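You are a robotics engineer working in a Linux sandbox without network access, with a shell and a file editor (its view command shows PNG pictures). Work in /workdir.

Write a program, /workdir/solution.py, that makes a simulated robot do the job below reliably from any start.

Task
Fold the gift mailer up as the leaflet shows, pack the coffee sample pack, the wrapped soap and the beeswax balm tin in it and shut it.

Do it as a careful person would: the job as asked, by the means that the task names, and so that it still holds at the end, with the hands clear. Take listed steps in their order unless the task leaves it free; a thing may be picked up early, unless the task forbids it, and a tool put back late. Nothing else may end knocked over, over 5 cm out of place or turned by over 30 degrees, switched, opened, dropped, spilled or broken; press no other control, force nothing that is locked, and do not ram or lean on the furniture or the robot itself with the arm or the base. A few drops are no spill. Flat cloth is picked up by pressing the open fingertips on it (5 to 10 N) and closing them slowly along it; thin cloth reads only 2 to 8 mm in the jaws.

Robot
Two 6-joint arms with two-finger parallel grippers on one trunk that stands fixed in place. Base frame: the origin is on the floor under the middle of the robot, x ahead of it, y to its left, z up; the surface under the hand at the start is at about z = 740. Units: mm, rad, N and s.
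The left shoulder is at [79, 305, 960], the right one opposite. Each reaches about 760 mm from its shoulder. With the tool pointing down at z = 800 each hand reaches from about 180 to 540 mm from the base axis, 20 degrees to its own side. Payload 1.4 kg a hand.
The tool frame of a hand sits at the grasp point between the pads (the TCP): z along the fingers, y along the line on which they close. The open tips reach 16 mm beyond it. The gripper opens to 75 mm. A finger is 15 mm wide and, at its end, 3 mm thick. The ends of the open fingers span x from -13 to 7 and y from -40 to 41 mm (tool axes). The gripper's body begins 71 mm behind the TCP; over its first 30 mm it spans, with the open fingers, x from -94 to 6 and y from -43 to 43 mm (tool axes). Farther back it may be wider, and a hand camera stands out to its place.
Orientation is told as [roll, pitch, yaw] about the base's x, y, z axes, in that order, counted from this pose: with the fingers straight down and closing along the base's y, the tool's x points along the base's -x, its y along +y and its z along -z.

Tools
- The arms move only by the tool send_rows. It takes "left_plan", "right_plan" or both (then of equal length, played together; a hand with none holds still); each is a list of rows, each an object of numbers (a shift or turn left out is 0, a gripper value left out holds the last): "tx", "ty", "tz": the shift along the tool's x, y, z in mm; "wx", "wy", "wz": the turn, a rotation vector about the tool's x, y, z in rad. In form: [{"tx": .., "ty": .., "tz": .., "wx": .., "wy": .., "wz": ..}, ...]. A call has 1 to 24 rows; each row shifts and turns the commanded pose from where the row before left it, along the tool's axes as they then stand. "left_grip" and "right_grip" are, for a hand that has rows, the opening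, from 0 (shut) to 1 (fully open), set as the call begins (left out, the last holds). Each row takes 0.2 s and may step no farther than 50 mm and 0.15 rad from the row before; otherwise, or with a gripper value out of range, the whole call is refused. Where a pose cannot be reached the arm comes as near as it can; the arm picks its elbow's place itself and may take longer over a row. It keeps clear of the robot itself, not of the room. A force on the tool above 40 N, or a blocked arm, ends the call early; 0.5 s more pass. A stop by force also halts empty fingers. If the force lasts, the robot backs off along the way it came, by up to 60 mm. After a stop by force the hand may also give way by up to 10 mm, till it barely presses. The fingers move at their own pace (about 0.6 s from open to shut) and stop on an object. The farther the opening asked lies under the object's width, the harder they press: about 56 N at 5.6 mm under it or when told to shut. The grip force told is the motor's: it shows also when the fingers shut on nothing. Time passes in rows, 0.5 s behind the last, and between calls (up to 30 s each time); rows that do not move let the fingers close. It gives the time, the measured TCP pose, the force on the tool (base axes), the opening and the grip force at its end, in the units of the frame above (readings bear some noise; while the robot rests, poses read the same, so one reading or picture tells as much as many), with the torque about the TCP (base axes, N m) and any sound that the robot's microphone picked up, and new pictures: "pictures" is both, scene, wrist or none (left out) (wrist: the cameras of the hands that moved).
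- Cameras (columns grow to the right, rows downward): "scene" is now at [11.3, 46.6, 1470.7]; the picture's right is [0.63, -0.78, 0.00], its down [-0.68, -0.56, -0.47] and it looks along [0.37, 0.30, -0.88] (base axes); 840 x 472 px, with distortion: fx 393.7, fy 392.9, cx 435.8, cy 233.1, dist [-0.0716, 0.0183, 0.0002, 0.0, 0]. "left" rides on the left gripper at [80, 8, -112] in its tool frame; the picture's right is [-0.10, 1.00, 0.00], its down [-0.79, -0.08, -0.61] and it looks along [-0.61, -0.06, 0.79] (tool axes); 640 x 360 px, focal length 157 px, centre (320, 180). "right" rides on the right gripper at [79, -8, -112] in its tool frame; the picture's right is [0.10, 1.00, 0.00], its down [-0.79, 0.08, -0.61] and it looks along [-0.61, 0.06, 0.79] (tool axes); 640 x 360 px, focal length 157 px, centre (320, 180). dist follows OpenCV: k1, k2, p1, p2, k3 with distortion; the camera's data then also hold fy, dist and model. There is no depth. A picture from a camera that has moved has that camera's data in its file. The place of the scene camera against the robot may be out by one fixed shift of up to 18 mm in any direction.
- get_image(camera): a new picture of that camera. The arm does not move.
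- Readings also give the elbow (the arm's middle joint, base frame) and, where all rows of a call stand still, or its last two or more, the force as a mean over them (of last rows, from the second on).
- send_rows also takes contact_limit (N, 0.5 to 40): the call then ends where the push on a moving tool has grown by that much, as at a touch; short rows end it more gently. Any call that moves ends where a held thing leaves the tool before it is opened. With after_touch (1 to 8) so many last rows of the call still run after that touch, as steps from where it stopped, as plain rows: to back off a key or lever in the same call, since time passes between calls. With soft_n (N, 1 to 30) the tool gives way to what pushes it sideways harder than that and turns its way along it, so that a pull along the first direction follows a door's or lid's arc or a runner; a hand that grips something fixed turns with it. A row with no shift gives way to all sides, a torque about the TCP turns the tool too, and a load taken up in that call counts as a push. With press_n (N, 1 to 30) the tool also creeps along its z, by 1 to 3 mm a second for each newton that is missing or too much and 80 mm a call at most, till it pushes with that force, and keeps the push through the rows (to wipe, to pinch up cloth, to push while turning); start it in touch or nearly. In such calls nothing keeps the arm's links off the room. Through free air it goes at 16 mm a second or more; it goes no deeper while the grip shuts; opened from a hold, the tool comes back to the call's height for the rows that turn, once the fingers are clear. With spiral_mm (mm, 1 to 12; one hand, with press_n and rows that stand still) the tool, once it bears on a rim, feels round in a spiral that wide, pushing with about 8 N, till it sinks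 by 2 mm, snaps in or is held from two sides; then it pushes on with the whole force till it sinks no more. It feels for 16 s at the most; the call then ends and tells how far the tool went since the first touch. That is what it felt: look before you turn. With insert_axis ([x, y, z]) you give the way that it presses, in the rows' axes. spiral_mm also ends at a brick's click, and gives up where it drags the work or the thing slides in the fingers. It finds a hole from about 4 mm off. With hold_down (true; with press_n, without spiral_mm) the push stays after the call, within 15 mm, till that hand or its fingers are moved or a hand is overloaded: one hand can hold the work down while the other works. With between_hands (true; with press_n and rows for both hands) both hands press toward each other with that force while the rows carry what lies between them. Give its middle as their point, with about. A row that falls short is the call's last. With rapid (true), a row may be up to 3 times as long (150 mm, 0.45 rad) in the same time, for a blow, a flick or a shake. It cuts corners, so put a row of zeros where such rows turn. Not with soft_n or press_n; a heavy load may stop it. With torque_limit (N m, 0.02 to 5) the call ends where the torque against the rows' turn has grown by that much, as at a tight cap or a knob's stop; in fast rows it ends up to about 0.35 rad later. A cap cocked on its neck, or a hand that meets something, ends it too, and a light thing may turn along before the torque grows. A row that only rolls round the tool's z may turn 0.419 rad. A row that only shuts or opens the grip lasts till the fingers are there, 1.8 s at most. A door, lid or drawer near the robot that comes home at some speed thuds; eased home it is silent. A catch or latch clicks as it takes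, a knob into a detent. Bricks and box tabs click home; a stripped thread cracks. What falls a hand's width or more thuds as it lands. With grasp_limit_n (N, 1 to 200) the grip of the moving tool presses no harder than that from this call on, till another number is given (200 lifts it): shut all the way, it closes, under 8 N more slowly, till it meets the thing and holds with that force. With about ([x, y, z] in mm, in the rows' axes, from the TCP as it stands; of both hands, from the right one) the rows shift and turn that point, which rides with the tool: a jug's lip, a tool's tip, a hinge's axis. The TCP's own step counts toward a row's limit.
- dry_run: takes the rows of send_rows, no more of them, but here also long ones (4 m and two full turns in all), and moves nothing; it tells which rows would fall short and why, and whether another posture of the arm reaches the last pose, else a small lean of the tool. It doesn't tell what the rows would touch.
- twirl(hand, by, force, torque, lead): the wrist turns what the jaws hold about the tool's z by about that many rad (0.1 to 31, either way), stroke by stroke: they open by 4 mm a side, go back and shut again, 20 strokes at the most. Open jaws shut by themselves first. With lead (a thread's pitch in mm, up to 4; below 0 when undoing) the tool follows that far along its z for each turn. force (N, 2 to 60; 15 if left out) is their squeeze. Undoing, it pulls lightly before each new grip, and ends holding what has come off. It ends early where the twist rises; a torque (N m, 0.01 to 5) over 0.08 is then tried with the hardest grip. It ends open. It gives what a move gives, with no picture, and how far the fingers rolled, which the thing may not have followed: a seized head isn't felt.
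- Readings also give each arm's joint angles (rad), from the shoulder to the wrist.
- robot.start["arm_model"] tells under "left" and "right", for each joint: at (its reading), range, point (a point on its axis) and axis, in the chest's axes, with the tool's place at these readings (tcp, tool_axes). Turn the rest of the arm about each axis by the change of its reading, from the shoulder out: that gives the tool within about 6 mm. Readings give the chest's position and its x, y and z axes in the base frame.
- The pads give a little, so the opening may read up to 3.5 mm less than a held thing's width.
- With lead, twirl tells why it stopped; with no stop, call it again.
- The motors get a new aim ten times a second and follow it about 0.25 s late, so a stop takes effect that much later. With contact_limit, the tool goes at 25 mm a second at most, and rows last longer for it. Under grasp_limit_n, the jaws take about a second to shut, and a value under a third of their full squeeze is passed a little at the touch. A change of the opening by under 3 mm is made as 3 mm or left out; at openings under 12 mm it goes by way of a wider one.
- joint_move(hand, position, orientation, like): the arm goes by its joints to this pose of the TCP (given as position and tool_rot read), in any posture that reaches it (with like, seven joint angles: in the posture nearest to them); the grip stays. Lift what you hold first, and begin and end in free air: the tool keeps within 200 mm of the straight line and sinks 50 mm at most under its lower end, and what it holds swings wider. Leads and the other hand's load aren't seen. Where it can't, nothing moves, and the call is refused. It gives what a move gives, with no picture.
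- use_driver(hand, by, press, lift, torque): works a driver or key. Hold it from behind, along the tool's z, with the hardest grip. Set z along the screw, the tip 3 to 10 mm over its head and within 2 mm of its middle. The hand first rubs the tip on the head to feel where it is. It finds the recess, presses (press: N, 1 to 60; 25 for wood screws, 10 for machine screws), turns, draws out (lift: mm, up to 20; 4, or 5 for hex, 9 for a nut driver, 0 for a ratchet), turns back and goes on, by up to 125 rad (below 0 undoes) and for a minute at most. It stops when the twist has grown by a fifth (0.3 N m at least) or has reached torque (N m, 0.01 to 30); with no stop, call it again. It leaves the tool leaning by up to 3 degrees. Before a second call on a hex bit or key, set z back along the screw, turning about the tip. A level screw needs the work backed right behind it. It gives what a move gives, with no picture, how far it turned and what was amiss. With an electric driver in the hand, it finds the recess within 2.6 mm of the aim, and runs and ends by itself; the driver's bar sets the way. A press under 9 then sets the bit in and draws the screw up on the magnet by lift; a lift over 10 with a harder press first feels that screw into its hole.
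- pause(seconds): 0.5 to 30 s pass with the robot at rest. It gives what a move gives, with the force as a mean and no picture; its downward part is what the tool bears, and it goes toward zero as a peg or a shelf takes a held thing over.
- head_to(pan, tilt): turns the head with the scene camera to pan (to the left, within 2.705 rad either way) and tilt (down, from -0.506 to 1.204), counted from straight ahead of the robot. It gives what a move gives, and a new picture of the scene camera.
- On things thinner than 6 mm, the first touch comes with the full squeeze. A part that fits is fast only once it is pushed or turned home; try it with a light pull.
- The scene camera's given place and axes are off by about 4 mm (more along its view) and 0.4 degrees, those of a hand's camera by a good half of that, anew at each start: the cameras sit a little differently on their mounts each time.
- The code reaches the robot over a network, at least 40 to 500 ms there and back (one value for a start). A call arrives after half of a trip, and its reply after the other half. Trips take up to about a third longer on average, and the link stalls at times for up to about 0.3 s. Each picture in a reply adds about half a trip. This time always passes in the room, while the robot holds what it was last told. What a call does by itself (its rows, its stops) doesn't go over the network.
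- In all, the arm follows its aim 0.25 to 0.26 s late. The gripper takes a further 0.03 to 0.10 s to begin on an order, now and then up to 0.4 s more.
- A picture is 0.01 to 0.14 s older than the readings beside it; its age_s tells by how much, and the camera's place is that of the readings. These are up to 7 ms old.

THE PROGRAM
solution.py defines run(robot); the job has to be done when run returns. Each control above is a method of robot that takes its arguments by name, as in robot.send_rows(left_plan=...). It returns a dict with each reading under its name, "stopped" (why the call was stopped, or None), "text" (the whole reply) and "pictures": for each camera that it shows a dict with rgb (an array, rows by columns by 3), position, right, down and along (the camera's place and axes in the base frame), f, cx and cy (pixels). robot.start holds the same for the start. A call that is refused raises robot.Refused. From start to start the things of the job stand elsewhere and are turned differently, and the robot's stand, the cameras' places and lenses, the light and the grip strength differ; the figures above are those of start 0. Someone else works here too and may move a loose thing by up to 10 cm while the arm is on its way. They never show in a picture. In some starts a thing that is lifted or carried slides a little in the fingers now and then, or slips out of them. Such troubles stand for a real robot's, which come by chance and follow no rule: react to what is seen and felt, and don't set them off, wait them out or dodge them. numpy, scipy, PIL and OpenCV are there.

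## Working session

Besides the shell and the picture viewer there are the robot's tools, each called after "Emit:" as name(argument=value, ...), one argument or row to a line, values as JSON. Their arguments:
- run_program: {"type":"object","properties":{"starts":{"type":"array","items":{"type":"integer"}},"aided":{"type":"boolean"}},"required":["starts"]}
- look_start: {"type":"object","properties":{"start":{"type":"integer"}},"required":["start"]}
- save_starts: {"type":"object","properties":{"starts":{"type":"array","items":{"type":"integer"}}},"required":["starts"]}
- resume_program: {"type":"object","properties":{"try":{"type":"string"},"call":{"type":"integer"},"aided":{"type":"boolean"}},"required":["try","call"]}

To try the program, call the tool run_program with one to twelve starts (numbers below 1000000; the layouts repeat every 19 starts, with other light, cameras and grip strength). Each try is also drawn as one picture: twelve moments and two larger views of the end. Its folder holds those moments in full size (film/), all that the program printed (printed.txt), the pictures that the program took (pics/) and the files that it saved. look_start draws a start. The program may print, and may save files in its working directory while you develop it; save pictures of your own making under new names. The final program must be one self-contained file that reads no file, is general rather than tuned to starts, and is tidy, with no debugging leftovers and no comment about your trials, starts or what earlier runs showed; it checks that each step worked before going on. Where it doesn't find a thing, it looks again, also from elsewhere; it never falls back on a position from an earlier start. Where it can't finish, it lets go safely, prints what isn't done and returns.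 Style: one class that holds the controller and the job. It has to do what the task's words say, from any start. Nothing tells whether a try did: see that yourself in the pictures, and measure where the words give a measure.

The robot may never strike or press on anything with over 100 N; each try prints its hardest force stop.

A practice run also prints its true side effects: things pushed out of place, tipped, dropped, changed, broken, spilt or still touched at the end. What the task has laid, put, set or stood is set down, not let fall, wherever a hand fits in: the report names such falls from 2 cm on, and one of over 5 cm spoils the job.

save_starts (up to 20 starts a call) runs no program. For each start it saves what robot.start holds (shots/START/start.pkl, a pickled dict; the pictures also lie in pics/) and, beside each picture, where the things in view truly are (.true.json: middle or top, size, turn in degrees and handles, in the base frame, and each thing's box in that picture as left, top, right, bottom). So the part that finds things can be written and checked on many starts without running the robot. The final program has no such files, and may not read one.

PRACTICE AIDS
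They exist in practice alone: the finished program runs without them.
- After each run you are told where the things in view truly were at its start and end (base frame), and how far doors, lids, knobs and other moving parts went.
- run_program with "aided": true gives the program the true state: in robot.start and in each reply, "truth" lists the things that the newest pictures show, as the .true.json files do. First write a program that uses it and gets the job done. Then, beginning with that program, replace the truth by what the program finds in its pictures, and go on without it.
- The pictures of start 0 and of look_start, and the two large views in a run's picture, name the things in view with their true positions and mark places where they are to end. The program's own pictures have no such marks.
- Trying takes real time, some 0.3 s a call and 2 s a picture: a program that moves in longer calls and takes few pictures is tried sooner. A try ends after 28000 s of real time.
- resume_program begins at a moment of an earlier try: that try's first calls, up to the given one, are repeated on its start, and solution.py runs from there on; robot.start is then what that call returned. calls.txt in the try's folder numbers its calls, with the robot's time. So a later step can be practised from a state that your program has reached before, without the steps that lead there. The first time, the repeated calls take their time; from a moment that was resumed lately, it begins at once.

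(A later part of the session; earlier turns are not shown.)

```bash
cd /workdir && cat src/b_kin.py src/e_motion.py src/d_find.py
```

```text
class MailerJob:
    """Drives the arms and does the job. Poses are those of a fingertip, in the frame of the mailer's base."""

    verbose = False

    def __init__(self, robot):
        self.robot = robot
        self.reading = robot.start
        self.chain = {hand: self.read_chain(robot.start['arm_model'][hand]) for hand in HANDS}
        for hand in HANDS:
            self.chain[hand]['neutral'] = self.forward(hand, NEUTRAL)
        self.mount = {hand: self.read_mount(hand) for hand in HANDS}
        self.aim = {hand: self.joints(hand) for hand in HANDS}  # commanded joint angles
        self.state = np.zeros(ENDS[-1])
        self.covariance = np.diag(np.concatenate(list(UNKNOWNS.values())) ** 2)
        self.random = np.random.default_rng(0)
        self.trace_blank()
        self.cast = {}                                          # what each camera adds to the tones
        self.goods = {}                                         # middle of each one's top, and bearing of its length
        self.board = self.free = self.overview = None
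        self.clicks = 0
        self.locked = set()                                     # side walls that have clicked
        self.packed = set()
        self.tries = collections.Counter()

    # ---- What is known

    def __getitem__(self, name):
        values = self.state[SLOT[name]]
        return values[0] if len(values) == 1 else values.copy()

    def expect(self, name, value, spread):
        """Forgets what was known of an unknown and takes it to lie near this value."""
        self.state[SLOT[name]] = value
        self.covariance[SLOT[name]] = self.covariance[:, SLOT[name]] = 0
        self.doubt(name, spread)

    def doubt(self, name, spread):
        index = np.arange(len(self.state))[SLOT[name]]
        self.covariance[index, index] += np.square(spread)

    def frames(self):
        return panel_frames({name: self[name] for name in CREASES})

    def on_panel(self, panel, x, y, gap, angles):
        """A point so far off the outside of a panel when the creases are at these angles, and the way into it."""
        turn, shift = panel_frames(angles)[panel]
        return turn @ vec(x, y, -gap) + shift, turn[:, 2]

    def heading(self):
        return turned(UP, self['box'][2])

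    def to_world(self, point):
        return vec(*self['box'][:2], TABLE + self['table']) + np.asarray(point, float) @ self.heading().T

    def to_box(self, point):
        return (np.asarray(point, float) - self.to_world((0, 0, 0))) @ self.heading()

    # ---- Kinematics

    def read_chain(self, model):
        chest = vec(0, 0, self.reading['chest position'][2])
        axes = np.array(model['axis'], float)[JOINTS]
        u, _, v = np.linalg.svd(np.array(model['tool_axes']).T)
        return dict(at=np.array(model['at'])[JOINTS], limits=np.array(model['range'])[JOINTS],
                    points=np.array(model['point'])[JOINTS] + chest, tcp=np.array(model['tcp']) + chest,
                    axes=unit(axes), tool=u @ v)

    def read_mount(self, hand):
        """Place and axes of a hand's camera in its tool frame."""
        tcp, tool = self.forward(hand, self.joints(hand))[:2]
        picture = self.reading['pictures'][hand]
        return (picture['position'] - tcp) @ tool, np.array([picture[k] for k in ('right', 'down', 'along')]) @ tool

    def forward(self, hand, q):
        """TCP, tool axes, and a point on and the direction of every joint axis."""
        chain = self.chain[hand]
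        turn, shift, points, axes = np.eye(3), np.zeros(3), [], []
        for point, axis, change in zip(chain['points'], chain['axes'], q - chain['at']):
            points.append(turn @ point + shift)
            axes.append(turn @ axis)
            step = rotation(axis, change)
            turn, shift = turn @ step, shift + turn @ (point - step @ point)
        return turn @ chain['tcp'] + shift, turn @ chain['tool'], np.array(points), np.array(axes)

    def inverse(self, hand, tcp, tool):
        """Joint angles for a pose, elbow up, and how many degrees are left to the nearest limit (below 0: too far)."""
        origin, _, points, axes = self.chain[hand]['neutral']
        middle = vec(points[5, 0], points[0, 1], points[4, 2])          # where the last two axes meet
        wrist = tcp - tool @ ((origin - middle) * (-1, 1, -1)) - points[0]
        bearing = np.arctan2(wrist[1], wrist[0])
        back = rotation(UP, -bearing)
        wrist, tool = back @ wrist + points[0], back @ tool
        pitch, swing = np.arctan2(-tool[0, 2], -tool[2, 2]), np.arcsin(np.clip(tool[1, 2], -1, 1))
        spin = rotation(X, -swing) @ rotation(Y, -pitch) @ tool
        upper, fore, span, last = (complex(v[2], v[0]) for v in (
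            points[2] - points[1], points[3] - points[2], wrist - points[1], middle - points[3]))
        span -= last * np.exp(1j * pitch)
        cosine = (abs(span) ** 2 - abs(upper) ** 2 - abs(fore) ** 2) / (2 * abs(upper) * abs(fore))
        elbow = np.arccos(np.clip(cosine, -1, 1)) - np.angle(fore / upper)
        shoulder = np.angle(span / (upper + fore * np.exp(1j * elbow)))
        q = NEUTRAL + vec(bearing * axes[0, 2], shoulder, elbow, pitch - shoulder - elbow, swing * axes[4, 0],
                          np.arctan2(-spin[0, 1], spin[1, 1]) * axes[5, 2])
        limits = self.chain[hand]['limits']
        return q, min(np.degrees(np.minimum(q - limits[:, 0], limits[:, 1] - q).min()), 200 * (.98 - cosine))

    def joints(self, hand):
        """The joint angles as they read, from the finer reading of the tool's pose."""
        tool = Rotation.from_euler('xyz', self.reading[hand + '_tool_rot']).as_matrix() @ np.diag([-1., 1, -1])
        return self.inverse(hand, np.array(self.reading[hand + '_position']), tool)[0]

    def posture(self, hand):
        """The joint angles as they truly are."""
        return self.joints(hand) + np.radians(self[hand])

    def spheres(self, hand, q):
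        origin, _, points, axes = self.chain[hand]['neutral']
        turn, shift, centres = np.eye(3), np.zeros(3), np.zeros((len(SPHERES), 3))
        for link, (point, axis, change) in enumerate(zip(points, axes, q - NEUTRAL)):
            step = rotation(axis, change)
            turn, shift = turn @ step, shift + turn @ (point - step @ point)
            mine = SPHERES[:, 0] == link
            centres[mine] = (origin + SPHERES[mine, 1:4]) @ turn.T + shift
        return centres

    def arm_gap(self, left, right):
        distance = np.linalg.norm(self.spheres('left', left)[:, None] - self.spheres('right', right), axis=2)
        return (distance - SPHERES[:, 4] - SPHERES[:, 4][:, None]).min()

    def platform_gap(self, hand, q):
        centres = self.spheres(hand, q)
        return (np.linalg.norm(np.maximum(centres[:, [0, 2]] - PLATFORM, 0), axis=1) - SPHERES[:, 4]).min()


    # ---- Moving

    def tip(self, hand, pad=0.):
        """Where the fingertip truly is; pad is its distance from the middle, along the tool's y."""
        tcp, tool = self.forward(hand, self.posture(hand))[:2]
        return self.to_box(tcp + tool @ vec(0, pad, TIP))

    def tool(self, hand):
        return self.heading().T @ self.forward(hand, self.posture(hand))[1]

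    def levers(self, hand, q, point):
        """How a point on the tool moves for each joint's turn, in the mailer's axes."""
        _, _, pivots, axes = self.forward(hand, q)
        return np.cross(axes, self.to_world(point) - pivots) @ self.heading(), axes

    def spring(self, hand, point):
        """The soft arm's stiffness at a point on the tool, as a matrix."""
        levers = self.levers(hand, self.posture(hand), point)[0]
        return np.linalg.inv(levers.T @ (levers / STIFFNESS[:, None]) / 1000)

    def command(self, hand, point, tool, force=(0, 0, 0), pad=0.):
        """The joint command under which the soft arm has its fingertip at the point while it pushes with the force,
        and the room that this leaves to the arm's limits and to the platform."""
        tool = self.heading() @ tool
        q, room = self.inverse(hand, self.to_world(point) - tool @ vec(0, pad, TIP), tool)
        levers, axes = self.levers(hand, q, point)
        give = levers @ vec(*force) / 1000 / STIFFNESS
        excess = max(np.linalg.norm(give @ levers) / 120, np.linalg.norm(give @ axes) / .34)
        q = q - np.radians(self[hand]) + give / max(excess, 1)      # a larger lag would count as a blocked arm
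        limits = self.chain[hand]['limits']
        to_limits = np.degrees(np.minimum(q - limits[:, 0], limits[:, 1] - q).min())
        return q, min(room, to_limits, (self.platform_gap(hand, q) - 17) / 2)

    def solve(self, hand, point, tool, *force, pad=0.):
        """The joint command for a pose, with the tool turned a little about its fingertip if it is out of reach else."""
        for give in (0, 2, 4, 7, 10, 14, 19):
            q, room = max((self.command(hand, point, turned(axis, give) @ tool, *force, pad=pad)
                           for axis in (AXES if give else [UP])), key=lambda option: option[1])
            if room > 0:
                return q
        raise Setback(f'the {hand} hand cannot reach {np.round(self.to_world(point))}')

    def play(self, paths, step=40., grips=None, **options):
        """Takes the hands together through lists of joint commands; grips are openings in mm."""
        length = max(map(len, paths.values()))
        goals = [{hand: path[min(index, len(path) - 1)] for hand, path in paths.items()} for index in range(length)]
        options.update({hand + '_grip': float(opening) / 75 for hand, opening in (grips or {}).items()})
        stops = 0
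        while goals:
            plans, ends = self.rows(goals, step)
            self.send(**{hand + '_plan': plan[:24] for hand, plan in plans.items()}, **options)
            if self.reading['stopped'] or 'out of reach' in self.reading['text']:
                stops += 1 if 'held thing' in str(self.reading['stopped']) else 3
                self.aim.update({hand: self.joints(hand) for hand in paths})
                if stops > 5:
                    raise Setback('an arm was stopped')
                goals = goals[np.argmin([sum(np.abs(q - self.aim[h]).sum() for h, q in g.items()) for g in goals]):]
            else:
                reached, self.aim = ends[:24][-1][0], {**self.aim, **ends[:24][-1][1]}
                goals = goals[reached:]

    def rows(self, goals, step):
        """Rows for each hand and, for each row, how many goals are reached by then and the commands at its end."""
        plans, ends, last = {hand: [] for hand in goals[0]}, [], self.aim
        for index, goal in enumerate(goals):
            count = max(self.rows_needed(hand, last[hand], q, step) for hand, q in goal.items())
            lines = {hand: np.linspace(last[hand], q, count + 1) for hand, q in goal.items()}
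            for hand, line in lines.items():
                poses = [self.forward(hand, q)[:2] for q in line]
                for (here, tool), (there, next_tool) in zip(poses, poses[1:]):
                    values = np.r_[tool.T @ (there - here), rotvec(tool.T @ next_tool)]
                    plans[hand].append(dict(zip(('tx', 'ty', 'tz', 'wx', 'wy', 'wz'), map(float, values))))
            ends += [(index + k // count, {hand: line[k] for hand, line in lines.items()}) for k in range(1, count + 1)]
            last = goal
        return plans, ends

    def rows_needed(self, hand, start, goal, step):
        poses = [self.forward(hand, q)[:2] for q in np.linspace(start, goal, 7)]
        need = max(max(np.linalg.norm(b[0] - a[0]) / step, np.linalg.norm(rotvec(a[1].T @ b[1])) / .14)
                   for a, b in zip(poses, poses[1:]))
        return max(1, int(np.ceil(6 * need)))

    def move(self, hand, *ways, pad=0., grip=None, **options):
        """One hand goes through ways of (point, tool axes[, force])."""
        self.play({hand: [self.solve(hand, *way, pad=pad) for way in ways]},
                  grips=None if grip is None else {hand: grip}, **options)

    def steer(self, hand, point, tool, force=(0, 0, 0), pad=0., within=1.5, most=3., tries=3, **options):
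        """Goes to a pose, then makes up for what the soft arm falls short by, with so many newtons at most."""
        extra = np.zeros(3)
        for _ in range(tries):
            self.move(hand, (point, tool, force + extra), pad=pad, **options)
            error = point - self.tip(hand, pad)
            if np.linalg.norm(error) < within:
                break
            extra = capped(extra + self.spring(hand, point) @ error, most)
        return error

    def follow(self, hand, way, knots, holder=None, share=1., pad=0., boost=3.):
        """Pushes a fingertip through way(*knot) for these knots, never far ahead of where it has got to, while the
        other hand, at the holder's point, takes up that share of the push. Tells whether it got to the end."""
        other = HANDS[hand == 'left']
        knots = np.concatenate([np.linspace(a, b, 30) for a, b in zip(knots, knots[1:])])
        points = np.array([way(*knot)[0] for knot in knots])
        run = np.r_[0, np.cumsum(np.linalg.norm(np.diff(points, axis=0), axis=1))]

        def at(distance):
            return way(*(np.interp(distance, run, column) for column in knots.T))

        reached, push, sideways, stalls = 0, 0, np.zeros(3), 0
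        for _ in range(int(run[-1] / 2.3) + 6):
            goal = min(reached + 7, run[-1])
            point, tool, force = at(goal)
            heading = unit(point - at(goal - 3)[0])
            force = force + push * heading + sideways
            paths = {hand: [self.solve(hand, point, tool, force, pad=pad)]}
            if holder:
                paths[other] = [self.solve(other, *holder[:2], holder[2] - share * force * (1, 1, 0))]
            self.play(paths, step=12)
            error = point - self.tip(hand, pad)
            short = error @ heading
            if self.verbose: print('   f', round(goal), np.round(point), np.round(error), force)
            if goal - short > run[-1] - 2:
                return True
            stalls = stalls + 1 if push >= boost and goal - short < reached + 1 else 0
            if stalls > 1:
                break
            push = np.clip(push + .15 * short, -1, boost)
            sideways = capped(sideways + .5 * self.spring(hand, point) @ (error - short * heading), 2)
            reached = max(goal - short, 0)
        return False

    def grip(self, hand, opening, limit=200):
        """Opens or shuts the fingers while the arm rests. Tells the opening reached."""
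        self.send(**{hand + '_plan': [{}] * 3, hand + '_grip': opening / 75}, grasp_limit_n=limit)
        return self.reading[hand + '_opening']

    def send(self, **call):
        self.note(self.robot.send_rows(**call))

    def wait(self, seconds):
        self.note(self.robot.pause(seconds=seconds))

    def note(self, reply):
        self.reading = reply
        self.clicks += reply['text'].count('click')
        if reply['stopped']:
            self.aim = {hand: self.joints(hand) for hand in HANDS}

    def park(self, poses):
        """Takes the hands out of the scene camera's view of the work."""
        self.play({hand: [self.inverse(hand, *pose)[0]] for hand, pose in poses.items()})

    # ---- Finding things

    def chart(self, camera, centre, reach, step):
        """A picture's tones on a level square round the centre, rows along x, and where the picture shows them."""
        ticks = np.arange(-reach, reach + 1) * step
        pixels, depth = project(camera, centre + ticks[:, None, None] * X + ticks[:, None] * Y)
        shown = cv2.remap(1 - camera['hidden'], np.float32(pixels), None, cv2.INTER_NEAREST) * (depth > 30)
        return sampled(camera['tones'], pixels), shown

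    def search_mailer(self, shot, yaws, radius):
        """Slides the mailer's outline over the scene picture at these yaws and fits it at the best places."""
        step, half = 3., 88
        state, covariance = self.state.copy(), self.covariance.copy()
        camera, centre = self.corrected(shot), self.to_world((0, 0, CARD))
        tones, shown = self.chart(camera, centre, half + int(radius / step), step)
        slope = ((cv2.Sobel(tones, -1, 0, 1) + 1j * cv2.Sobel(tones, -1, 1, 0)) ** 2).sum(2) / 64
        size = np.sqrt(np.abs(slope))
        slope *= cv2.erode(shown, np.ones((3, 3))) / (size + 1e-6) / (size + .04)
        feature = cv2.GaussianBlur(np.float32(np.dstack([slope.real, slope.imag])), (0, 0), 1.3)
        guesses = []
        for yaw in yaws:
            self.state[SLOT['box']] = *centre[:2], yaw
            edges = self.edges(dict(camera, hidden=0 * camera['hidden']))
            low = edges['points'][:, 2] < TABLE + 70
            here, ahead = ((onto(camera, points[low], centre[2]) - centre)[:, :2]
                           for points in (edges['points'], edges['points'] + edges['along']))
            cells = np.clip(np.round(here / step).astype(int) + half, 0, 2 * half)
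            normal = (unit(ahead - here) @ (1j, -1)) ** 2 * edges['weight'][low]
            template = np.zeros((2 * half + 1, 2 * half + 1, 2), np.float32)
            np.add.at(template, tuple(cells.T), np.c_[normal.real, normal.imag])
            score, place = peak(cv2.matchTemplate(feature, template, cv2.TM_CCORR))
            guesses.append((score, *(centre[:2] + step * place), yaw))
        guesses, fits = np.array(sorted(guesses, reverse=True))[:, 1:], []
        while len(guesses) and len(fits) < 3:
            self.state, self.covariance = state.copy(), covariance.copy()
            self.expect('box', guesses[0], (6, 6, 3))
            fits.append((*self.fit([shot]), self.state, self.covariance))
            guesses = guesses[np.linalg.norm(guesses - guesses[0], axis=1) > 15]
        _, share, self.state, self.covariance = max(fits, key=lambda fit: fit[0])
        return share

    def look(self, *cameras, shift=1.5):
        """Brings the estimate up to date; shift is how far the mailer may have been moved since the last look."""
        shots = [self.shoot(name) for name in cameras]
        for name in HANDS:
            self.doubt(name, .15)
        if self.explain(shots, (shift, 20)) < .6:
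            raise Setback('the mailer does not show where it should be')
        for shot in shots:
            self.balance(shot)
        return shots

    def explain(self, shots, shifts):
        """Fits the pictures, with ever more doubt about the mailer's place. Tells the share of edges that match."""
        state, covariance = self.state, self.covariance
        for shift in shifts:
            self.state, self.covariance = state.copy(), covariance.copy()
            self.doubt('box', (shift, shift, shift / 2))
            share = self.fit(shots)[1]
            if share >= .6:
                return share
        self.state, self.covariance = state, covariance
        return share

    def reconsider(self, shots, creases):
        """Tries other angles for the creases, together and one by one, and keeps those that match the pictures best."""
        best = self.state.copy(), self.covariance.copy()
        record, share = np.add(self.fit(shots), (1, 0))
        fitted = self.state, self.covariance
        for group in [creases] * (len(creases) > 1) + [[crease] for crease in creases]:
            state, covariance = best
            for angle in (4, 22, 40, 58, 76, 94):
                self.state, self.covariance = state.copy(), covariance.copy()
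                for crease in group:
                    self.expect(crease, angle, 8)
                prior = self.state.copy(), self.covariance.copy()
                result = self.fit(shots)
                if result[0] > record:
                    (record, share), best, fitted = result, prior, (self.state, self.covariance)
        self.state, self.covariance = fitted
        return share

    def survey(self, creases=()):
        """Takes the hands aside and finds out where the mailer is and how these creases stand."""
        for crease in ('front wall', 'back wall', 'lid', 'tuck flap'):
            self.doubt(crease, 5 if self[crease] > 10 and len(self.locked) < 2 else 1)
        for hand in HANDS:
            self.doubt(hand, .15)
        state, covariance = self.state, self.covariance
        for poses, pan in (WATCHING, None), (PARKED, PANS[1]), (PARKED, PANS[2]), (WATCHING, PANS[0]):
            self.park(poses)
            if pan is not None:
                self.turn_head(pan)
            shots = [self.shoot(name) for name in ('scene',) + HANDS * bool(creases)]
            for span, loose in (0, creases), (40, creases), (180, creases), (40, CREASES):
                self.state, self.covariance = state.copy(), covariance.copy()
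                self.doubt('box', (12, 12, 6))
                if span:
                    self.search_mailer(shots[0], self['box'][2] + np.arange(-span, span, 4), 200)
                if self.reconsider(shots, loose) > .72:
                    return
        self.state, self.covariance = state, covariance
        raise Setback('the mailer is not to be seen')

    def turn_head(self, pan):
        self.note(self.robot.head_to(pan=pan, tilt=1.05))

    def spot(self, name, shot, centre, radius, step):
        """Looks for one of the goods round the centre of its top. Tells how well, where and how turned it shows."""
        size, weights, _ = GOODS[name]
        is_round = size[0] == size[1]
        camera, half = self.corrected(shot), int(72 / step)
        seen, shown = self.chart(camera, centre, half + int(radius / step), step)
        likeness = np.float32(np.clip(seen @ weights[:3] + weights[3], 0, 1) * shown)
        likeness = cv2.morphologyEx(likeness, cv2.MORPH_CLOSE, np.ones((int(5 / step) * 2 + 1,) * 2))
        foot = (onto(camera, centre - THICK * UP, centre[2]) - centre) @ (1, 1j, 0)
        outline = size[0] / 2 * np.exp(2j * np.pi * np.arange(32) / 32) if is_round else rectangle(*size)
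        results = []
        for bearing in [0] if is_round else range(0, 180, 3):
            top = outline * np.exp(1j * np.radians(bearing))
            face, whole = np.zeros((2, 2 * half + 1, 2 * half + 1), np.float32)
            for mask, points in (face, top), (whole, np.r_[top, top + foot]):
                paint(mask, .96 * points / step + half * (1 + 1j), 1)
                mask[:] = cv2.GaussianBlur(mask, (0, 0), 1.5 / step)
            around = cv2.GaussianBlur(whole, (0, 0), 9 / step) * (1 - whole) ** 2
            score, place = peak(cv2.matchTemplate(likeness, face / face.sum() - around / around.sum(), cv2.TM_CCORR))
            results.append((score, *place, bearing))
        score, x, y, bearing = max(results)
        return score, centre + step * vec(x, y, 0), bearing

    def map_table(self, shot):
        """Finds the goods, their board and the leaflet, and maps how far each place of the table is from these.
        Tells whether all the goods showed."""
        self.goods.clear()
        centre, radius = vec(430, -30, TABLE + BOARD[2] + THICK), 330
        for name in sorted(GOODS, key=lambda name: -GOODS[name][1][2]):
            score, place, bearing = self.spot(name, shot, centre, radius, 2.)
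            if score < .6:
                return False
            if not self.goods:
                centre, radius = place, 190
            self.goods[name] = place, bearing
        row = np.array([place @ (1, 1j, 0) for place, _ in self.goods.values()])
        first, last = row[list(np.unravel_index(np.abs(row - row[:, None]).argmax(), (3, 3)))]
        self.board = (first + last) / 2, (last - first) / abs(last - first)
        self.overview = {key: shot[key] for key in ('name', 'place', 'axes')}, self.gaze(shot)
        tones, shown = self.chart(self.corrected(shot), vec(*MAP[:2], TABLE), 150, MAP[2])
        grey = (tones[..., 1:] < .3).all(2) & (shown > 0)
        grey[:130] = False                                      # the robot's own arms are white, too
        white = np.uint8(grey & (tones[..., 0] > np.percentile(np.r_[tones[grey, 0], .4], 85) - .2))
        taken = np.zeros(white.shape, np.uint8)
        for outline in cv2.findContours(cv2.morphologyEx(white, cv2.MORPH_OPEN, np.ones((2, 2))), 0, 2)[0]:
            if cv2.contourArea(outline) > 1500:
                cv2.fillConvexPoly(taken, cv2.convexHull(outline), 1)
        paint(taken, self.cells(self.board[0] + self.board[1] * rectangle(BOARD[0] + 8, BOARD[1])), 1)
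        inside, outside = (cv2.distanceTransform(part, cv2.DIST_L2, 5) for part in (taken, 1 - taken))
        self.free = MAP[2] * (outside - inside)
        return True

    def gaze(self, shot):
        """Where a picture's middle is thought to lie on the table."""
        camera = self.corrected(shot)
        return onto(camera, camera['place'] + 100 * camera['axes'][2], TABLE) @ (1, 1j, 0)

    def cells(self, places):
        """Cells of the map, which shifts with what has been learnt about the scene camera since it was made."""
        shot, gaze = self.overview
        return (places + gaze - self.gaze(shot) - complex(*MAP[:2])) / MAP[2] + 150 * (1 + 1j)
```

```bash
cd /workdir && cat src/f_place.py src/h_pack.py src/dev.py
```

```text
    # ---- Bringing the mailer to where it can be worked on

    def footprint(self):
        """Points of the mailer's edges as seen from above, as complex numbers in its own frame."""
        frames, rim = list(self.frames().values()), self.rim[::3]
        return np.array([frames[int(panel)][0][:, :2] @ (x, y) + frames[int(panel)][1]
                         for x, y, _, _, panel, _ in rim]) @ (1, 1j, 0)

    def clearance(self, poses, points):
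        """How far these points of the mailer stay from the other things on the table, for each of its poses."""
        places = poses[..., :1] + 1j * poses[..., 1:2] + points * np.exp(1j * np.radians(poses[..., 2:]))
        cells = self.cells(places)
        return self.free[tuple(np.clip(np.round(part), 0, 300).astype(int) for part in (cells.real, cells.imag))].min(-1)

    def station(self, stage):
        """The pose for a stage that is nearest to its best one while the mailer and the worksites round it are free."""
        best, least, most, worksites = STATIONS[stage]
        poses = np.stack(np.meshgrid(*np.linspace(least, most, 11).T), -1).reshape(-1, 3)
        room = self.clearance(poses, np.r_[self.footprint(), worksites])
        return poses[np.argmax(np.minimum(room, 16) - .15 * np.linalg.norm((poses - best) * (1, 1, 3), axis=1))]

    def route(self, goal):
        """Poses by way of which the mailer gets to the goal, with a detour where it would brush something."""
        start, points = self['box'], self.footprint()
        turn = (goal[2] - start[2] + 180) % 360 - 180
        middle = complex(points.real.max() + points.real.min(), points.imag.max() + points.imag.min()) / 2
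        first, last = (complex(x, y) + middle * np.exp(1j * np.radians(yaw)) for x, y, yaw in (start, goal))
        shares = np.linspace(0, 1, 41)
        ticks = np.arange(-150, 151, 15)
        detours = (ticks[:, None] + 1j * ticks).reshape(-1, 1)
        options = []
        for delay in (0, .15):
            yaws = start[2] + turn * np.clip((shares - delay) / (1 - 2 * delay), 0, 1)
            places = first + (last - first) * shares + detours * np.minimum(np.minimum(shares, 1 - shares) / .15, 1)
            places -= middle * np.exp(1j * np.radians(yaws))
            options.append(np.stack(np.broadcast_arrays(places.real, places.imag, yaws), -1))
        options = np.concatenate(options)
        room = self.clearance(options, points)
        cramped = (np.maximum(np.minimum(np.linspace(room[0, 0], room[0, -1], 41) - 3, 22) - room, 0) ** 2).mean(1)
        astray = (np.maximum(330 - options[..., 0], 0) + np.maximum(options[..., 1] - 290, 0)).mean(1)
        length = np.linalg.norm(np.diff(options[..., :2], axis=1), axis=2).sum(1)
        return options[np.argmin(cramped + .2 * astray + .03 * length)]

    def bring(self, stage):
        """Moves the mailer to its station for a stage, unless it is well enough placed."""
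        _, least, most, worksites = STATIONS[stage]
        goal = self.station(stage)
        for strokes in range(12):
            self.state[SLOT['box']][2] -= 360 * np.round((self['box'][2] - goal[2]) / 360)
            outside = np.abs(self['box'] - np.clip(self['box'], least, most)) * (1, 1, 3)
            room, best_room = self.clearance(np.array([self['box'], goal]), np.r_[self.footprint(), worksites])
            if outside.max() < 3 + strokes and room > min(best_room, 14) - 6 - strokes:
                return
            (self.carry if self['front wall'] > 60 else self.drag)(self.route(goal))
            self.survey()
        raise Setback('the mailer does not get to where it is worked on')

    def along(self, poses, make):
        """What make() gives with the mailer at each of these poses."""
        here, results = self['box'], []
        try:
            for pose in poses:
                self.state[SLOT['box']] = pose
                results.append(make())
        finally:
            self.state[SLOT['box']] = here
        return results

    def polar(self, hand, point):
        """Distance and bearing, in the mailer's axes, of a point from an arm's foot."""
        offset = point - self.to_box(self.chain[hand]['points'][0])
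        return np.hypot(*offset[:2]), np.degrees(np.arctan2(offset[1], offset[0]))

    def reaching(self, hand, point, aside):
        """Axes of a tool that leans back as far as its reach demands, its camera aside or towards the arm's foot."""
        distance, bearing = self.polar(hand, point)
        lean = np.clip((distance - 420) / 5, 5, 45 if aside else 30)
        camera = 180 if not aside else 90 if hand == 'left' else -90
        return attitude(bearing + camera, -lean * cos(bearing), -lean * sin(bearing))

    def drag_points(self, poses):
        """Two flat spots of the blank, far apart, which the hands reach at all these poses. None where there are none."""
        flat = [index for index, (turn, _) in enumerate(self.frames().values()) if turn[2, 2] > .997]
        grid = np.array([(x, y) for x in range(-180, 181, 30) for y in range(-75, 230, 30)], float)
        around = grid[:, None] + [(-13, -13), (-13, 13), (13, -13), (13, 13), (0, 0)]
        options = {hand: [] for hand in HANDS}
        for point in np.c_[grid, np.full(len(grid), CARD)][np.isin(self.panel_at(around), flat).all(1)]:
            places = np.array(self.along(poses, lambda: self.to_world(point)))
            for hand, side in zip(HANDS, (1, -1)):
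                if places[:, 0].min() < 275 or side * (places[:, 1].mean() - poses[:, 1].mean()) < -40:
                    continue
                reach = max(self.along(poses, lambda: self.polar(hand, point)[0]))
                commands, rooms = zip(*self.along(poses, lambda: self.command(
                    hand, point, self.reaching(hand, point, reach > 570), (0, 0, -6))))
                if min(rooms) > 7:
                    worth = side * places[:, 1].mean() - .5 * max(reach - 520, 0) - .3 * abs(places[:, 0].mean() - 380)
                    options[hand].append((worth, point, reach > 570, commands))
        pairs = [(left, right) for left in options['left'] for right in options['right']
                 if 130 < np.linalg.norm(left[1] - right[1]) < 290]
        for pair in sorted(pairs, key=lambda pair: -pair[0][0] - pair[1][0]):
            if min(map(self.arm_gap, pair[0][3], pair[1][3])) > 30:
                return {hand: option[1:3] for hand, option in zip(HANDS, pair)}

    def drag(self, route):
        """Slides the flat blank along the first part of a route, with a fingertip of each hand pressed on it.
        The tips slip a little on the card, so they go somewhat farther than the blank has to."""
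        route = route[0] + 1.25 * (route - route[0])
        run = np.cumsum(np.linalg.norm(np.diff(route, axis=0) * (.25, .25, 1), axis=1))
        for most in (75, 50, 25):
            poses = route[:2 + np.searchsorted(run, run[-1] / np.ceil(run[-1] / most) - .01)]
            spots = self.drag_points(poses[np.linspace(0, len(poses) - 1, 4).astype(int)])
            if spots:
                break
        else:
            raise Setback('the hands do not both reach the blank')

        def way(hand, height=0., force=(0, 0, 0)):
            point, aside = spots[hand]
            return point + height * UP, self.reaching(hand, point, aside), force

        self.play({hand: [self.solve(hand, *way(hand, height)) for height in (170, 90)] for hand in HANDS},
                  grips={hand: 0 for hand in HANDS})
        self.look(*HANDS)
        poses = poses + np.linspace(self['box'] - poses[0], (0, 0, 0), len(poses))
        poses = poses[np.linspace(0, len(poses) - 1, 10).round().astype(int)]
        self.play({hand: [self.solve(hand, *way(hand, 8))] for hand in HANDS}, step=25)
        self.play({hand: [self.solve(hand, *way(hand, 0, -push * UP)) for push in (3, 9)] for hand in HANDS}, step=8)
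        paths = {}
        for hand in HANDS:
            headings = iter(unit(np.gradient(self.along(poses, lambda: self.to_world(spots[hand][0])), axis=0)))
            paths[hand] = self.along(poses, lambda: self.solve(
                hand, *way(hand, 0, 4.6 * next(headings) @ self.heading() - 9 * UP)))
        self.state[SLOT['box']] = poses[0] + .8 * (poses[-1] - poses[0])
        self.play(paths, step=15)
        self.play({hand: [self.solve(hand, self.tip(hand) + height * UP, self.tool(hand)) for height in (3, 70)]
                   for hand in HANDS}, step=20)

    def carry(self, route):
        """Takes the mailer by its front wall and slides it along a route."""
        def way(height=0.):
            angle = self['front wall']
            return arc(-35, -1, angle, 26) + height * UP, turned(X, 90 - angle) @ attitude(180, -18)

        self.park({'right': PARKED['right']})
        self.move('left', way(190), way(90), grip=40)
        self.look('left')
        self.move('left', way(45))
        self.steer('left', *way(), within=3)
        self.grip('left', 0, 25)
        self.wait(.8)
        if not 1 < self.reading['left_opening'] < 6:
            raise Setback('the front wall is not in the fingers')
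        poses = route[::3].tolist() + [route[-1]]
        self.play({'left': self.along(poses, lambda: self.solve('left', *way(3)))}, step=25)
        self.state[SLOT['box']] = route[-1]
        self.move('left', way())
        self.grip('left', 40)
        self.move('left', way(60), way(190))

    # ---- Packing

    def ground(self, place):
        """Height of what one of the goods lies on at this place."""
        x, y, _ = np.abs(self.to_box(place))
        on_board = (place @ (1, 1j, 0) - self.board[0]) / self.board[1]
        if x < 80 and y < 48:
            return CARD
        return BOARD[2] * (abs(on_board.real) < BOARD[0] / 2 and abs(on_board.imag) < BOARD[1] / 2)

    def locate(self, name, shot, radius):
        """Looks for one of the goods within this distance of where it was. Tells whether it showed."""
        score, place, bearing = self.spot(name, shot, self.goods[name][0], radius, 2.)
        if score > .55:
            place = onto(self.corrected(shot), place, self.to_world(UP * (self.ground(place) + THICK))[2])
            score, *self.goods[name] = self.spot(name, shot, place, 8, 1.)
        print('locate', name, shot['name'], round(score, 2), self.to_box(place), bearing - self['box'][2])
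        return score > .55

    def is_packed(self, name):
        """Finds one of the goods anywhere on the table, and tells whether it lies well inside the mailer."""
        self.park(PARKED)
        shot = self.shoot('scene')
        if not (self.locate(name, shot, 30) or self.locate(name, shot, 130) or self.locate(name, shot, 400)):
            raise Setback(f'the {name} is not to be seen')
        x, y, _ = self.to_box(self.goods[name][0])
        return abs(x) < 62 and abs(y - 4) < 30

    def choose_grasp(self, name):
        """A hand, and its lean and axes, to take one of the goods across its width as it has to go into the mailer."""
        (place, bearing), (length, width) = self.goods[name], GOODS[name][0]
        point, options = self.to_box(place) - 12 * UP, []
        for hand in HANDS:
            for lean in (36, 44, 28, 20, 12, 4):
                for camera in bearing - self['box'][2] + np.arange(0, 360, 15 if length == width else 180):
                    tool = attitude(camera, lean * cos(camera), lean * sin(camera))
                    room = min(self.command(hand, point + height * UP, tool)[1] for height in (0, 75))
                    if room > 2:
                        options.append((min(room, 30) / 3 - abs(lean - 36) - 6 * (hand == 'left'), hand, lean, camera))
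        if not options:
            raise Setback(f'the {name} is out of reach')
        return max(options)[1:]

    def pack(self, name):
        """Picks one of the goods up and sets it down in its place in the mailer."""
        (length, width), _, slot = GOODS[name]
        if self.is_packed(name):
            return self.packed.add(name)
        hand, lean, camera = self.choose_grasp(name)

        def above(height):
            place, bearing = self.goods[name]
            turn = camera + (length != width) * ((bearing - self['box'][2] - camera + 90) % 180 - 90)
            return self.to_box(place) + (height - THICK) * UP, attitude(turn, lean * cos(turn), lean * sin(turn))

        def check_grip():
            if abs(self.reading[hand + '_opening'] - width) > 7:
                raise Setback(f'the {name} is not in the fingers')

        self.move(hand, above(190), grip=min(width + 24, 75), grasp_limit_n=200)
        self.move(hand, above(100), step=30)
        if not self.locate(name, self.shoot(hand), 36):
            raise Setback(f'the {name} is no longer where it was')
        self.move(hand, above(40), step=30)
        if self.spot(name, self.shoot(hand), self.goods[name][0], 8, 1.)[0] < .55:
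            raise Setback(f'the {name} has been moved')
        self.steer(hand, *above(24), step=20)
        point, tool = above(7)
        self.steer(hand, point, tool, step=10)
        self.move(hand, (point - 8 * UP, tool), (point - 8 * UP, tool, -4 * UP), step=6)
        point[2] = self.tip(hand)[2] + 3
        self.move(hand, (point + 3 * UP, tool))
        self.steer(hand, point, tool, within=1)
        self.grip(hand, 0, 25)
        self.wait(.6)
        print('grip', hand, lean, point, self.reading[hand + '_opening'], self.reading[hand + '_grip_force'])
        check_grip()
        self.move(hand, (point + 20 * UP, tool), step=10)
        check_grip()
        self.move(hand, (point + 75 * UP, tool), step=20)
        inward, forward = -slot[0] / 5, np.clip(lean, 32, 40)
        point = vec(*slot, CARD + 4 + (width * sin(abs(inward)) + length * sin(abs(forward - lean))) / 2)
        gate = [(vec(240, -45, 95), facing(1, 0, 40))] * bool(self.tip(hand)[0] > 90)
        self.move(hand, *gate, (point + (0, -30, 78), facing(1, inward, 46)), step=25)
        check_grip()
        self.look(hand, 'scene')
        self.steer(hand, point + (0, -6, 66), facing(1, inward, 46), step=15)
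        check_grip()
        self.move(hand, (point + (0, -2, 28), facing(1, inward, 40)), step=15)
        self.steer(hand, point, facing(1, inward, forward), step=10, most=1.5)
        self.grip(hand, self.reading[hand + '_opening'] + 7)
        self.goods[name] = self.to_world((*slot, CARD + THICK)), self['box'][2] + 90
        self.move(hand, (point + (0, -6, 28), facing(1, inward, forward)), (point + (0, -25, 70), facing(1, inward, 46)),
                  (point + (0, -80, 125), facing(1, inward, 46)), (point + (0, -70, 190), facing(1, 0, 30)), step=20)
        if self.is_packed(name):
            self.packed.add(name)

import pickle, base64, time, traceback
np.set_printoptions(precision=1, suppress=True, linewidth=200)
_print=print
def print(*a,**k):
    t=' '.join(map(str,a))
    with open('dev.txt','a') as f: f.write(t+'\n')
    if t.startswith(('Could','NOT','Traceback','Not','DONE')) or 'Error' in t: _print(t)
def short(n): return ''.join(w[0] for w in n.split())
class Counter:
    def __init__(s,r,n=0): s.r=r;s.n=n;s.start=r.start;s.Refused=r.Refused;s.truth={};s.log=[];s.ways=[];s.see(r.start);s.last=None
    def see(s,d):
        s.fresh={t['name'].replace('gift mailer ',''):t for t in d.get('truth',[])};s.truth.update(s.fresh)
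    def __getattr__(s,k):
        f=getattr(s.r,k)
        def g(**kw):
            d=f(**kw);s.n+=1
            if d.get('pictures'): s.see(d);s.last=d
            x=[l for l in d['text'].split('\n') if not l.startswith(('t:','left_','right_','chest','head','stops so far')) and 'joints allow' not in l and 'picture' not in l and 'camera' not in l]
            if x and k!='get_image': print('!!',s.n,[l[:110] for l in x])
            return d
        return g
class Dev(MailerJob):
    stage=''
    def true_box(s):
        T=s.robot.fresh
        if 'gift mailer' not in T: return None
        PV={n:PANELS[n][1] for n in('front wall','back wall','left outer wall','right outer wall') if n in T}
        A=np.array([(0,0)]+list(PV.values()),float);B=np.array([T['gift mailer']['centre'][:2]]+[T[n]['pivot'][:2] for n in PV],float)
        a=A-A.mean(0);c=B-B.mean(0)
        y=np.degrees(np.arctan2((a[:,0]*c[:,1]-a[:,1]*c[:,0]).sum(),(a*c).sum())) if len(A)>3 else T['gift mailer']['yaw']
        return np.r_[B.mean(0)-turned(UP,y)[:2,:2]@A.mean(0),y]
    def tstr(s,full=False):
        b=s.true_box();T=s.robot.fresh;o=''
        if b is not None:
            e=s['box']-b;e[2]=(e[2]+180)%360-180;o=f"box {b.round()} err {e}"+(f" tilt {T['gift mailer']['tilt']}" if T['gift mailer']['tilt'] else '')
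        return o+' '+' '.join(f"{short(n)}={T[n]['now']:.0f}"+(f"({s[n]:.0f})" if abs(T[n]['now']-s[n])>3 else '') for n in CREASES if n in T and (abs(T[n]['now']-s[n])>3 or full and abs(T[n]['now'])>2))
    def shoot(s,name):
        sh=MailerJob.shoot(s,name);p=dict(s.robot.last['pictures'][name]);p['rgb']=cv2.imencode('.png',p['rgb'])[1]
        s.robot.log.append(dict(n=s.robot.n,stage=s.stage,name=name,picture=p,truth=s.robot.fresh,box=s.true_box(),state=s.state.copy(),cov=s.covariance.astype(np.float32),cast=dict(getattr(s,'cast',{})),reading={k:v for k,v in s.reading.items() if k not in('pictures','truth','arm_model')}))
        return sh
    def check(s,name):
        st={k:v for k,v in s.__dict__.items() if k not in('robot','reading','panel_map')}
        pickle.dump((s.robot.n,st),open(f'ck_{name}.pkl','wb'));print('== checkpoint',name,s.robot.n,s.tstr(True))
exec(DEVX)
def run(robot):
    if STATE:
        n,st=pickle.loads(base64.b64decode(STATE));j=Dev.__new__(Dev);j.__dict__.update(st);j.robot=Counter(robot,n);j.reading=robot.start;j.trace_blank()
    else: j=Dev(Counter(robot))
    try: main(j)
    except Exception: print(traceback.format_exc()[-900:])
    finally: pickle.dump(j.robot.log,open('log.pkl','wb'));pickle.dump(j.robot.ways,open('ways.pkl','wb'))
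```

```bash
cd /workdir && cat src/g_fold.py
```

```text
    # ---- Folding the tray

    def hold(self, hand, point, tool, force=(0, 0, -16)):
        """Presses a fingertip on the mailer to keep it in place."""
        self.move(hand, (point + (0, -70, 170), tool), (point + 90 * UP, tool), grip=0)
        self.look(hand)
        self.move(hand, (point + 18 * UP, tool))
        self.move(hand, (point + 2 * UP, tool), (point, tool, -4 * UP), (point, tool, force), step=8)

    def unhold(self, hand, point, tool):
        self.move(hand, (point, tool, -4 * UP), (point + 5 * UP, tool), (point + 90 * UP, tool),
                  (point + (0, -70, 170), tool), step=25)

    def prise(self, crease, x):
        """Lifts a flap off the table: one fingertip presses on its crease, the other grips its edge and rocks it up."""
        (_, y), (end, _) = PANELS[crease][1:3]
        width = max(end * (v - y) for _, v in PANELS[crease][3])
        edge, outward, pad = vec(x, y + end * width, 0), end * Y, end * (width + 8) / 2

        def tool(lean):
            return attitude(180, 0, -end * lean)

        self.move('left', (edge + 8 * outward + 90 * UP, tool(-8)), pad=pad, grip=width + 8, grasp_limit_n=200)
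        self.look('left')
        self.steer('left', edge + 8 * outward + 8 * UP, tool(-8), pad=pad, step=25)
        self.move('left', (edge + 8 * outward, tool(-8)), (edge + 8 * outward, tool(-8), -6 * UP), pad=pad, step=8)
        edge[2] = self.tip('left', pad)[2]
        self.steer('left', edge - 2 * outward, tool(-8), -2 * outward - 4 * UP, pad=pad, step=6, within=2.5, most=2, tries=2)
        print('slid', self.tip('left', pad), self.tip('left', -pad))
        point = self.tip('left', pad) - 1.5 * pad * tool(-3)[:, 1]
        self.move('left', (point, tool(-3), -5 * UP), (point, tool(-3), -15 * UP), pad=-pad / 2, step=8)
        print('tips', self.tip('left', pad), self.tip('left', -pad))
        self.grip('left', width - 6, 18)
        self.wait(.6)
        print('edge', width, self.reading['left_opening'], self.reading['left_grip_force'])
        if self.reading['left_grip_force'] < 5:
            raise Setback(f'the edge of the {crease} is not in the fingers')
        pad = -end * self.reading['left_opening'] / 2
        point = vec(*self.tip('left', pad)[:2], CARD)
        self.expect(crease, 21, 8)
        self.move('left', *[(point, tool(lean), -18 * UP) for lean in np.linspace(0, 48, 15)], pad=pad)
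        self.wait(4)
        self.move('left', (point + UP, tool(48)), pad=pad, grip=72, grasp_limit_n=200)
        self.move('left', (point + 30 * UP, tool(48)), (point + 90 * UP, tool(0)), pad=pad)
        self.look('left', shift=5)

    def raise_walls(self):
        """The right hand folds the front wall over and keeps it down while the left hand does so with the back wall."""
        def way(end, angle, radius, lean, push=0., height=0.):
            return (arc(28, end, angle, radius) + height * UP, attitude(180, 0, end * lean),
                    push * vec(0, -end * sin(max(angle, 40)), cos(max(angle, 40))))

        def front(*values):
            return [way(-1, *value) for value in values]

        def back(*values):
            return [way(1, *value) for value in values]

        holder = vec(-15, 10, CARD), attitude(180, -5, 35)
        self.hold('left', *holder)
        self.move('right', *front((3, 75, 45, 0, 70)), grip=0)
        self.look('right')
        self.steer('right', *way(-1, 3, 75, 45), step=25, within=2)
        self.steer('right', *way(-1, 6, 41, 48), step=15, within=3, most=1.5, tries=2)
        point, tool, _ = way(-1, 139, 41, 58)
        if self.follow('right', functools.partial(way, -1),
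                       [(6, 41, 48, .7), (30, 39, 56, 2.5), (60, 40, 68, 3.3), (105, 42, 70, 4), (132, 42, 58, 4.6)]):
            self.move('right', (point, tool, (0, 3, -6)), (point, tool, (0, 4, -11)), step=10)
        if self.tip('right')[1] < -40 or self.tip('right')[2] < 6:
            raise Setback('the front wall does not fold over')
        self.expect('front wall', 140, 4)
        self.unhold('left', *holder)
        for ear in ('left front ear', 'right front ear'):
            self.expect(ear, -8, 5)
        self.move('left', *back((1, 218, 42, 0, 70)), grip=0)
        self.look('left', shift=4)
        self.steer('left', *way(1, 1, 218, 45), step=25, within=2)
        self.move('left', *back((1.5, 189, 45), (10, 185, 45), (30, 178, 45, .5), (50, 172, 45, .7), (70, 166, 45, 1)),
                  step=25)
        self.wait(2)
        self.move('left', *back((50, 172, 45, .5), (30, 178, 50), (3, 170, 60)), step=25)
        self.move('left', *back((4, 100, 60), (7, 42, 60, .5)), step=20)
        self.move('left', *back((25, 42, 60, 1.5), (40, 42, 60, 2.5)), step=15)
        if not self.follow('left', functools.partial(way, 1),
                           [(40, 42, 60, 2.5), (60, 42, 64, 3), (100, 42, 64, 4), (132, 42, 48, 5)]):
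            raise Setback('the back wall does not fold over')
        self.move('left', *back((140, 42, 42, 8)), step=15)
        self.wait(8)
        self.move('left', *back((125, 42, 45, 3), (100, 42, 45, 1), (70, 42, 45), (55, 60, 45), (45, 120, 45)), step=25)
        self.move('right', *front((135, 42, 56, 4), (110, 43, 50, 1.5), (65, 43, 45), (65, 110, 45)), step=25)
        for crease, angle in (('front wall', 82), ('back wall', 78), ('left front ear', 0), ('right front ear', 0)):
            self.expect(crease, angle, 5)
        for crease in ('lid', 'tuck flap'):
            self.doubt(crease, 3)

    def fold_ears(self, side):
        """Sweeps the two ears of a side inwards, low down, so that their walls keep their set."""
        hand, other = hands(side)
        holder = vec(-30 * side, -3, CARD), facing(-side, 12, 27)

        def way(angle, gap, outward, forward, push=0., radius=33., height=0.):
            point, inward = self.on_panel(ear, side * (85 + radius), end * 65, gap, {wall: self[wall], ear: angle})
            return vec(*point[:2], max(point[2], 14) + height), facing(side, outward, forward), push * inward

        def sweep(leans):
            self.doubt(wall, 3)
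            self.look(hand)
            self.steer(hand, *way(0, 24, *leans[0], 0, 26), step=30, within=3, tries=2)
            self.look(hand)
            self.expect(ear, 88, 8)
            knots = (0, 20, 0, 25), (3, 10, .3, 25), (30, 7, .9, 27), (90, 4, 1.1, 32), (120, 4, 1.2, 33), (151, 5, 1.2, 33)
            print('ear', self.follow(hand, way, [(*knot[:2], *lean, *knot[2:]) for knot, lean in zip(knots, leans)], boost=1.5), self.tip(hand))
            self.wait(5)
            self.move(hand, way(120, 5, *leans[4], .8), way(90, 6, *leans[3]), way(60, 14, *leans[2]), step=25)

        self.hold(other, *holder)
        end, wall, ear = -1, 'front wall', f'{hand} front ear'
        if self[ear] < SET:
            self.move(hand, way(0, 60, 30, 7, height=170), way(0, 30, 48, 7, height=80), grip=0)
            sweep(((48, 8), (48, 8), (48, 12), (42, 15), (42, 14), (44, 12)))
            self.move(hand, way(40, 12, 45, 15, 0, 60), step=25)
        else:
            self.move(hand, way(0, 0, 30, 7, 0, 90, 170), way(0, 0, 48, 7, 0, 85, 60), grip=0)
        end, wall, ear = 1, 'back wall', f'{hand} back ear'
        if self[ear] < SET:
            self.move(hand, way(0, -10, 48, 8, 0, 75, 5), way(0, 26, 48, 5, 0, 70), step=30)
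            sweep(((48, 5), (48, 5), (48, 12), (42, 30), (40, 34), (40, 36)))
        self.move(hand, way(40, 14, 45, 20, 0, 60), way(40, 14, 45, 20, 0, 80, 80), way(40, 14, 30, 20, 0, 130, 165), step=25)
        self.unhold(other, *holder)

    def lid_grip(self, side, angle, tilt=None, back=0.):
        """Where the hand that is free pinches the lid, standing at that angle, while this side is worked on."""
        height, lean = (110, 55) if side > 0 else (92, 64)
        tool = turned(X, (tilt or angle) - 90) @ attitude(0, -side * lean)
        return arc(-60 * side, 1, angle, height) - back * tool[:, 2], tool

    def take_lid(self, side):
        """Pinches the lid, stands it upright and presses the mailer down by it. Tells the pose that holds it so."""
        hand = hands(side)[1]
        self.move(hand, self.lid_grip(side, 80, 97, 110), grip=60, grasp_limit_n=200)
        self.look(hand)
        angle = self['back wall'] + self['lid'] / 2
        self.move(hand, self.lid_grip(side, angle, 97, 100), self.lid_grip(side, angle + 3, 92, 50), step=30)
        self.steer(hand, *self.lid_grip(side, angle + 5, 90), step=20)
        self.move(hand, self.lid_grip(side, 90), grip=0, step=8)
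        self.wait(.5)
        if not 1 < self.reading[hand + '_opening'] < 6:
            raise Setback('the lid is not in the fingers')
        self.expect('back wall', 89, 3)
        self.expect('lid', 3, 3)
        holder = *self.lid_grip(side, 92), -6 * UP
        self.steer(hand, *holder, step=8, within=3)
        return holder

    def drop_lid(self, side):
        hand = hands(side)[1]
        self.move(hand, self.lid_grip(side, 92))
        self.grip(hand, 60)
        self.move(hand, self.lid_grip(side, 90, 96, 100))
        self.expect('back wall', 85, 6)
        self.doubt('lid', 4)

    def square_front_wall(self, side):
        """Pushes the front wall upright, or its ears would stand too high for a side wall to close over them."""
        hand, tool = hands(side)[0], facing(side, 20, 20)

        def way(angle, gap, push=0., height=0.):
            return arc(30 * side, -1, angle, 38) + (0, -gap, height), tool, push * Y

        start = self['front wall']
        self.move(hand, way(start, 45, 0, 140), way(start, 20, 0, 45), grip=0)
        self.look(hand, shift=5)
        self.steer(hand, *way(start, 16), step=20, within=3)
        self.steer(hand, *way(95, 7, 1.8), step=8, most=1, tries=2)
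        print('square', self.tip(hand))
        self.wait(5)
        self.move(hand, way(start, 14), way(start, 25, 0, 70), step=20)
        self.expect('front wall', 85, 4)

    def roll_side(self, side):
        """Rolls a side flap over the ears and locks it, going on from how it stands, while the other hand holds the lid."""
        hand, clicks = hands(side)[0], self.clicks
        wall, curl = self[f'{hand} outer wall'], self[f'{hand} wall top'] + self[f'{hand} inner wall']

        def way(wall, curl, radius, outward, forward, push, pull=0.):
            outer, top, inner, normal = (vec(side * cos(a), 0, sin(a))
                                         for a in (wall, wall + .7 * curl, wall + curl, wall + curl + 90))
            return (vec(side * 88.2, -16, CARD / 2) + 53.2 * outer + 6.7 * top + radius * inner - 2 * normal,
                    facing(side, outward, forward), push * normal + pull * inner)

        holder = self.take_lid(side)
        if self['front wall'] < 84:
            self.square_front_wall(side)
        if curl < 70:
            self.get_under(side, holder)
            self.move(hand, way(20, 10, 36, 45, 15, .7), way(50, 16, 38, 42, 18, 1), way(75, 20, 38, 35, 28, 1.2),
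                      way(90, 30, 36, 32, 34, 1.8), pad=3 * side, step=15)
            self.move(hand, way(90, 55, 35, 28, 38, 2.5), pad=28 * side, grip=50, step=10)
            self.move(hand, way(90, 75, 35, 26, 40, 2.8), way(90, 92, 35, 22, 40, 2.8, .5), pad=28 * side, step=10)
        elif wall < 82 or curl < 160:
            point, tool, _ = way(wall - 6, 80, 30, 22 + .7 * (90 - wall), 30, 0)
            self.move(hand, (point + (side * 50, -40, 100), tool), (point + (side * 20, -10, 40), tool), pad=28 * side, grip=50)
            self.look(hand, shift=5)
            self.steer(hand, point, tool, pad=28 * side, step=15, within=3)
            self.move(hand, way((wall + 90) / 2, 85, 33, 22 + .35 * (90 - wall), 36, .3, 1), way(90, 92, 35, 22, 40, 1.5, 1.5),
                      pad=28 * side, step=10)
        else:
            self.move(hand, (vec(side * 130, -80, 180), facing(side, 10, 30)), (vec(side * 90, -35, 85), facing(side, 0, 38)),
                      grip=26)
            self.look(hand, shift=5)
            self.steer(hand, vec(side * 85.5, -16, 62), facing(side, 0, 38), step=15)
        if wall < 82 or curl < 160:
            for opening, x, y, z, outward, push in ((46, 94, -4, 38, 10, 2.5), (39, 92, 2, 28, 3, 2), (28, 91, 6, 22, 0, 1.2)):
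                self.steer(hand, vec(side * x, y, z), facing(side, outward, 38), vec(-side, 0, -push),
                           pad=-side * opening / 2, grip=opening, step=8, within=4, most=2, tries=2)
        self.lock(side, clicks)
        self.drop_lid(side)

    def get_under(self, side, holder):
        """Lifts the mailer by its lid, slips a finger under a side flap and sets the mailer down again."""
        (hand, other), (spot, grasp, load) = hands(side), holder

        def way(x, z, outward):
            return vec(side * x, 0, z), facing(side, outward, 15)

        self.move(hand, way(235, 170, 30), way(232, 70, 40), pad=3 * side, grip=0, grasp_limit_n=200)
        self.look(hand, shift=5)
        self.steer(hand, *way(222, 8, 50), pad=3 * side, step=25)
        self.steer(other, spot + 32 * UP, grasp, step=10, within=3)
        self.move(hand, way(186, 8, 50), way(186, 25, 48), pad=3 * side, step=15)
        self.move(other, (spot, grasp), (spot, grasp, load / 2), holder, step=10)
        self.expect(f'{hand} outer wall', 11, 6)
        self.look(hand, shift=4)

    def lock(self, side, clicks):
        """Forks the double wall lightly and strokes it down till its tab clicks home."""
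        hand = hands(side)[0]
        point, tool = vec(side * 85.5, 8, 24), facing(side, 0, 38)
        for opening in (9.2, 8.9, 8.6, 9.):
            self.steer(hand, point, tool, -.7 * UP, step=8, within=3)
            self.grip(hand, opening)
            self.move(hand, (point - 10 * UP, tool, (0, 3, -14)), step=8)
            self.wait(1.5)
            print('lock', self.tip(hand), self.reading[hand + '_opening'], self.reading[hand + '_grip_force'])
            self.move(hand, (self.tip(hand), tool), step=12)
            if self.clicks > clicks:
                self.locked.add(hand)
                for crease, angle in LOCKED.items():
                    self.expect(f'{hand} {crease}', angle, 2)
                break
            if self.reading[hand + '_grip_force'] < 1.5 and abs(self.tip(hand)[0]) > 91:
                break
            self.grip(hand, 14)
        self.grip(hand, 24)
        self.move(hand, (self.tip(hand) - 110 * tool[:, 2], tool), (vec(side * 150, -60, 200), facing(side, 10, 30)), step=25)
        self.doubt('front wall', 4)
```

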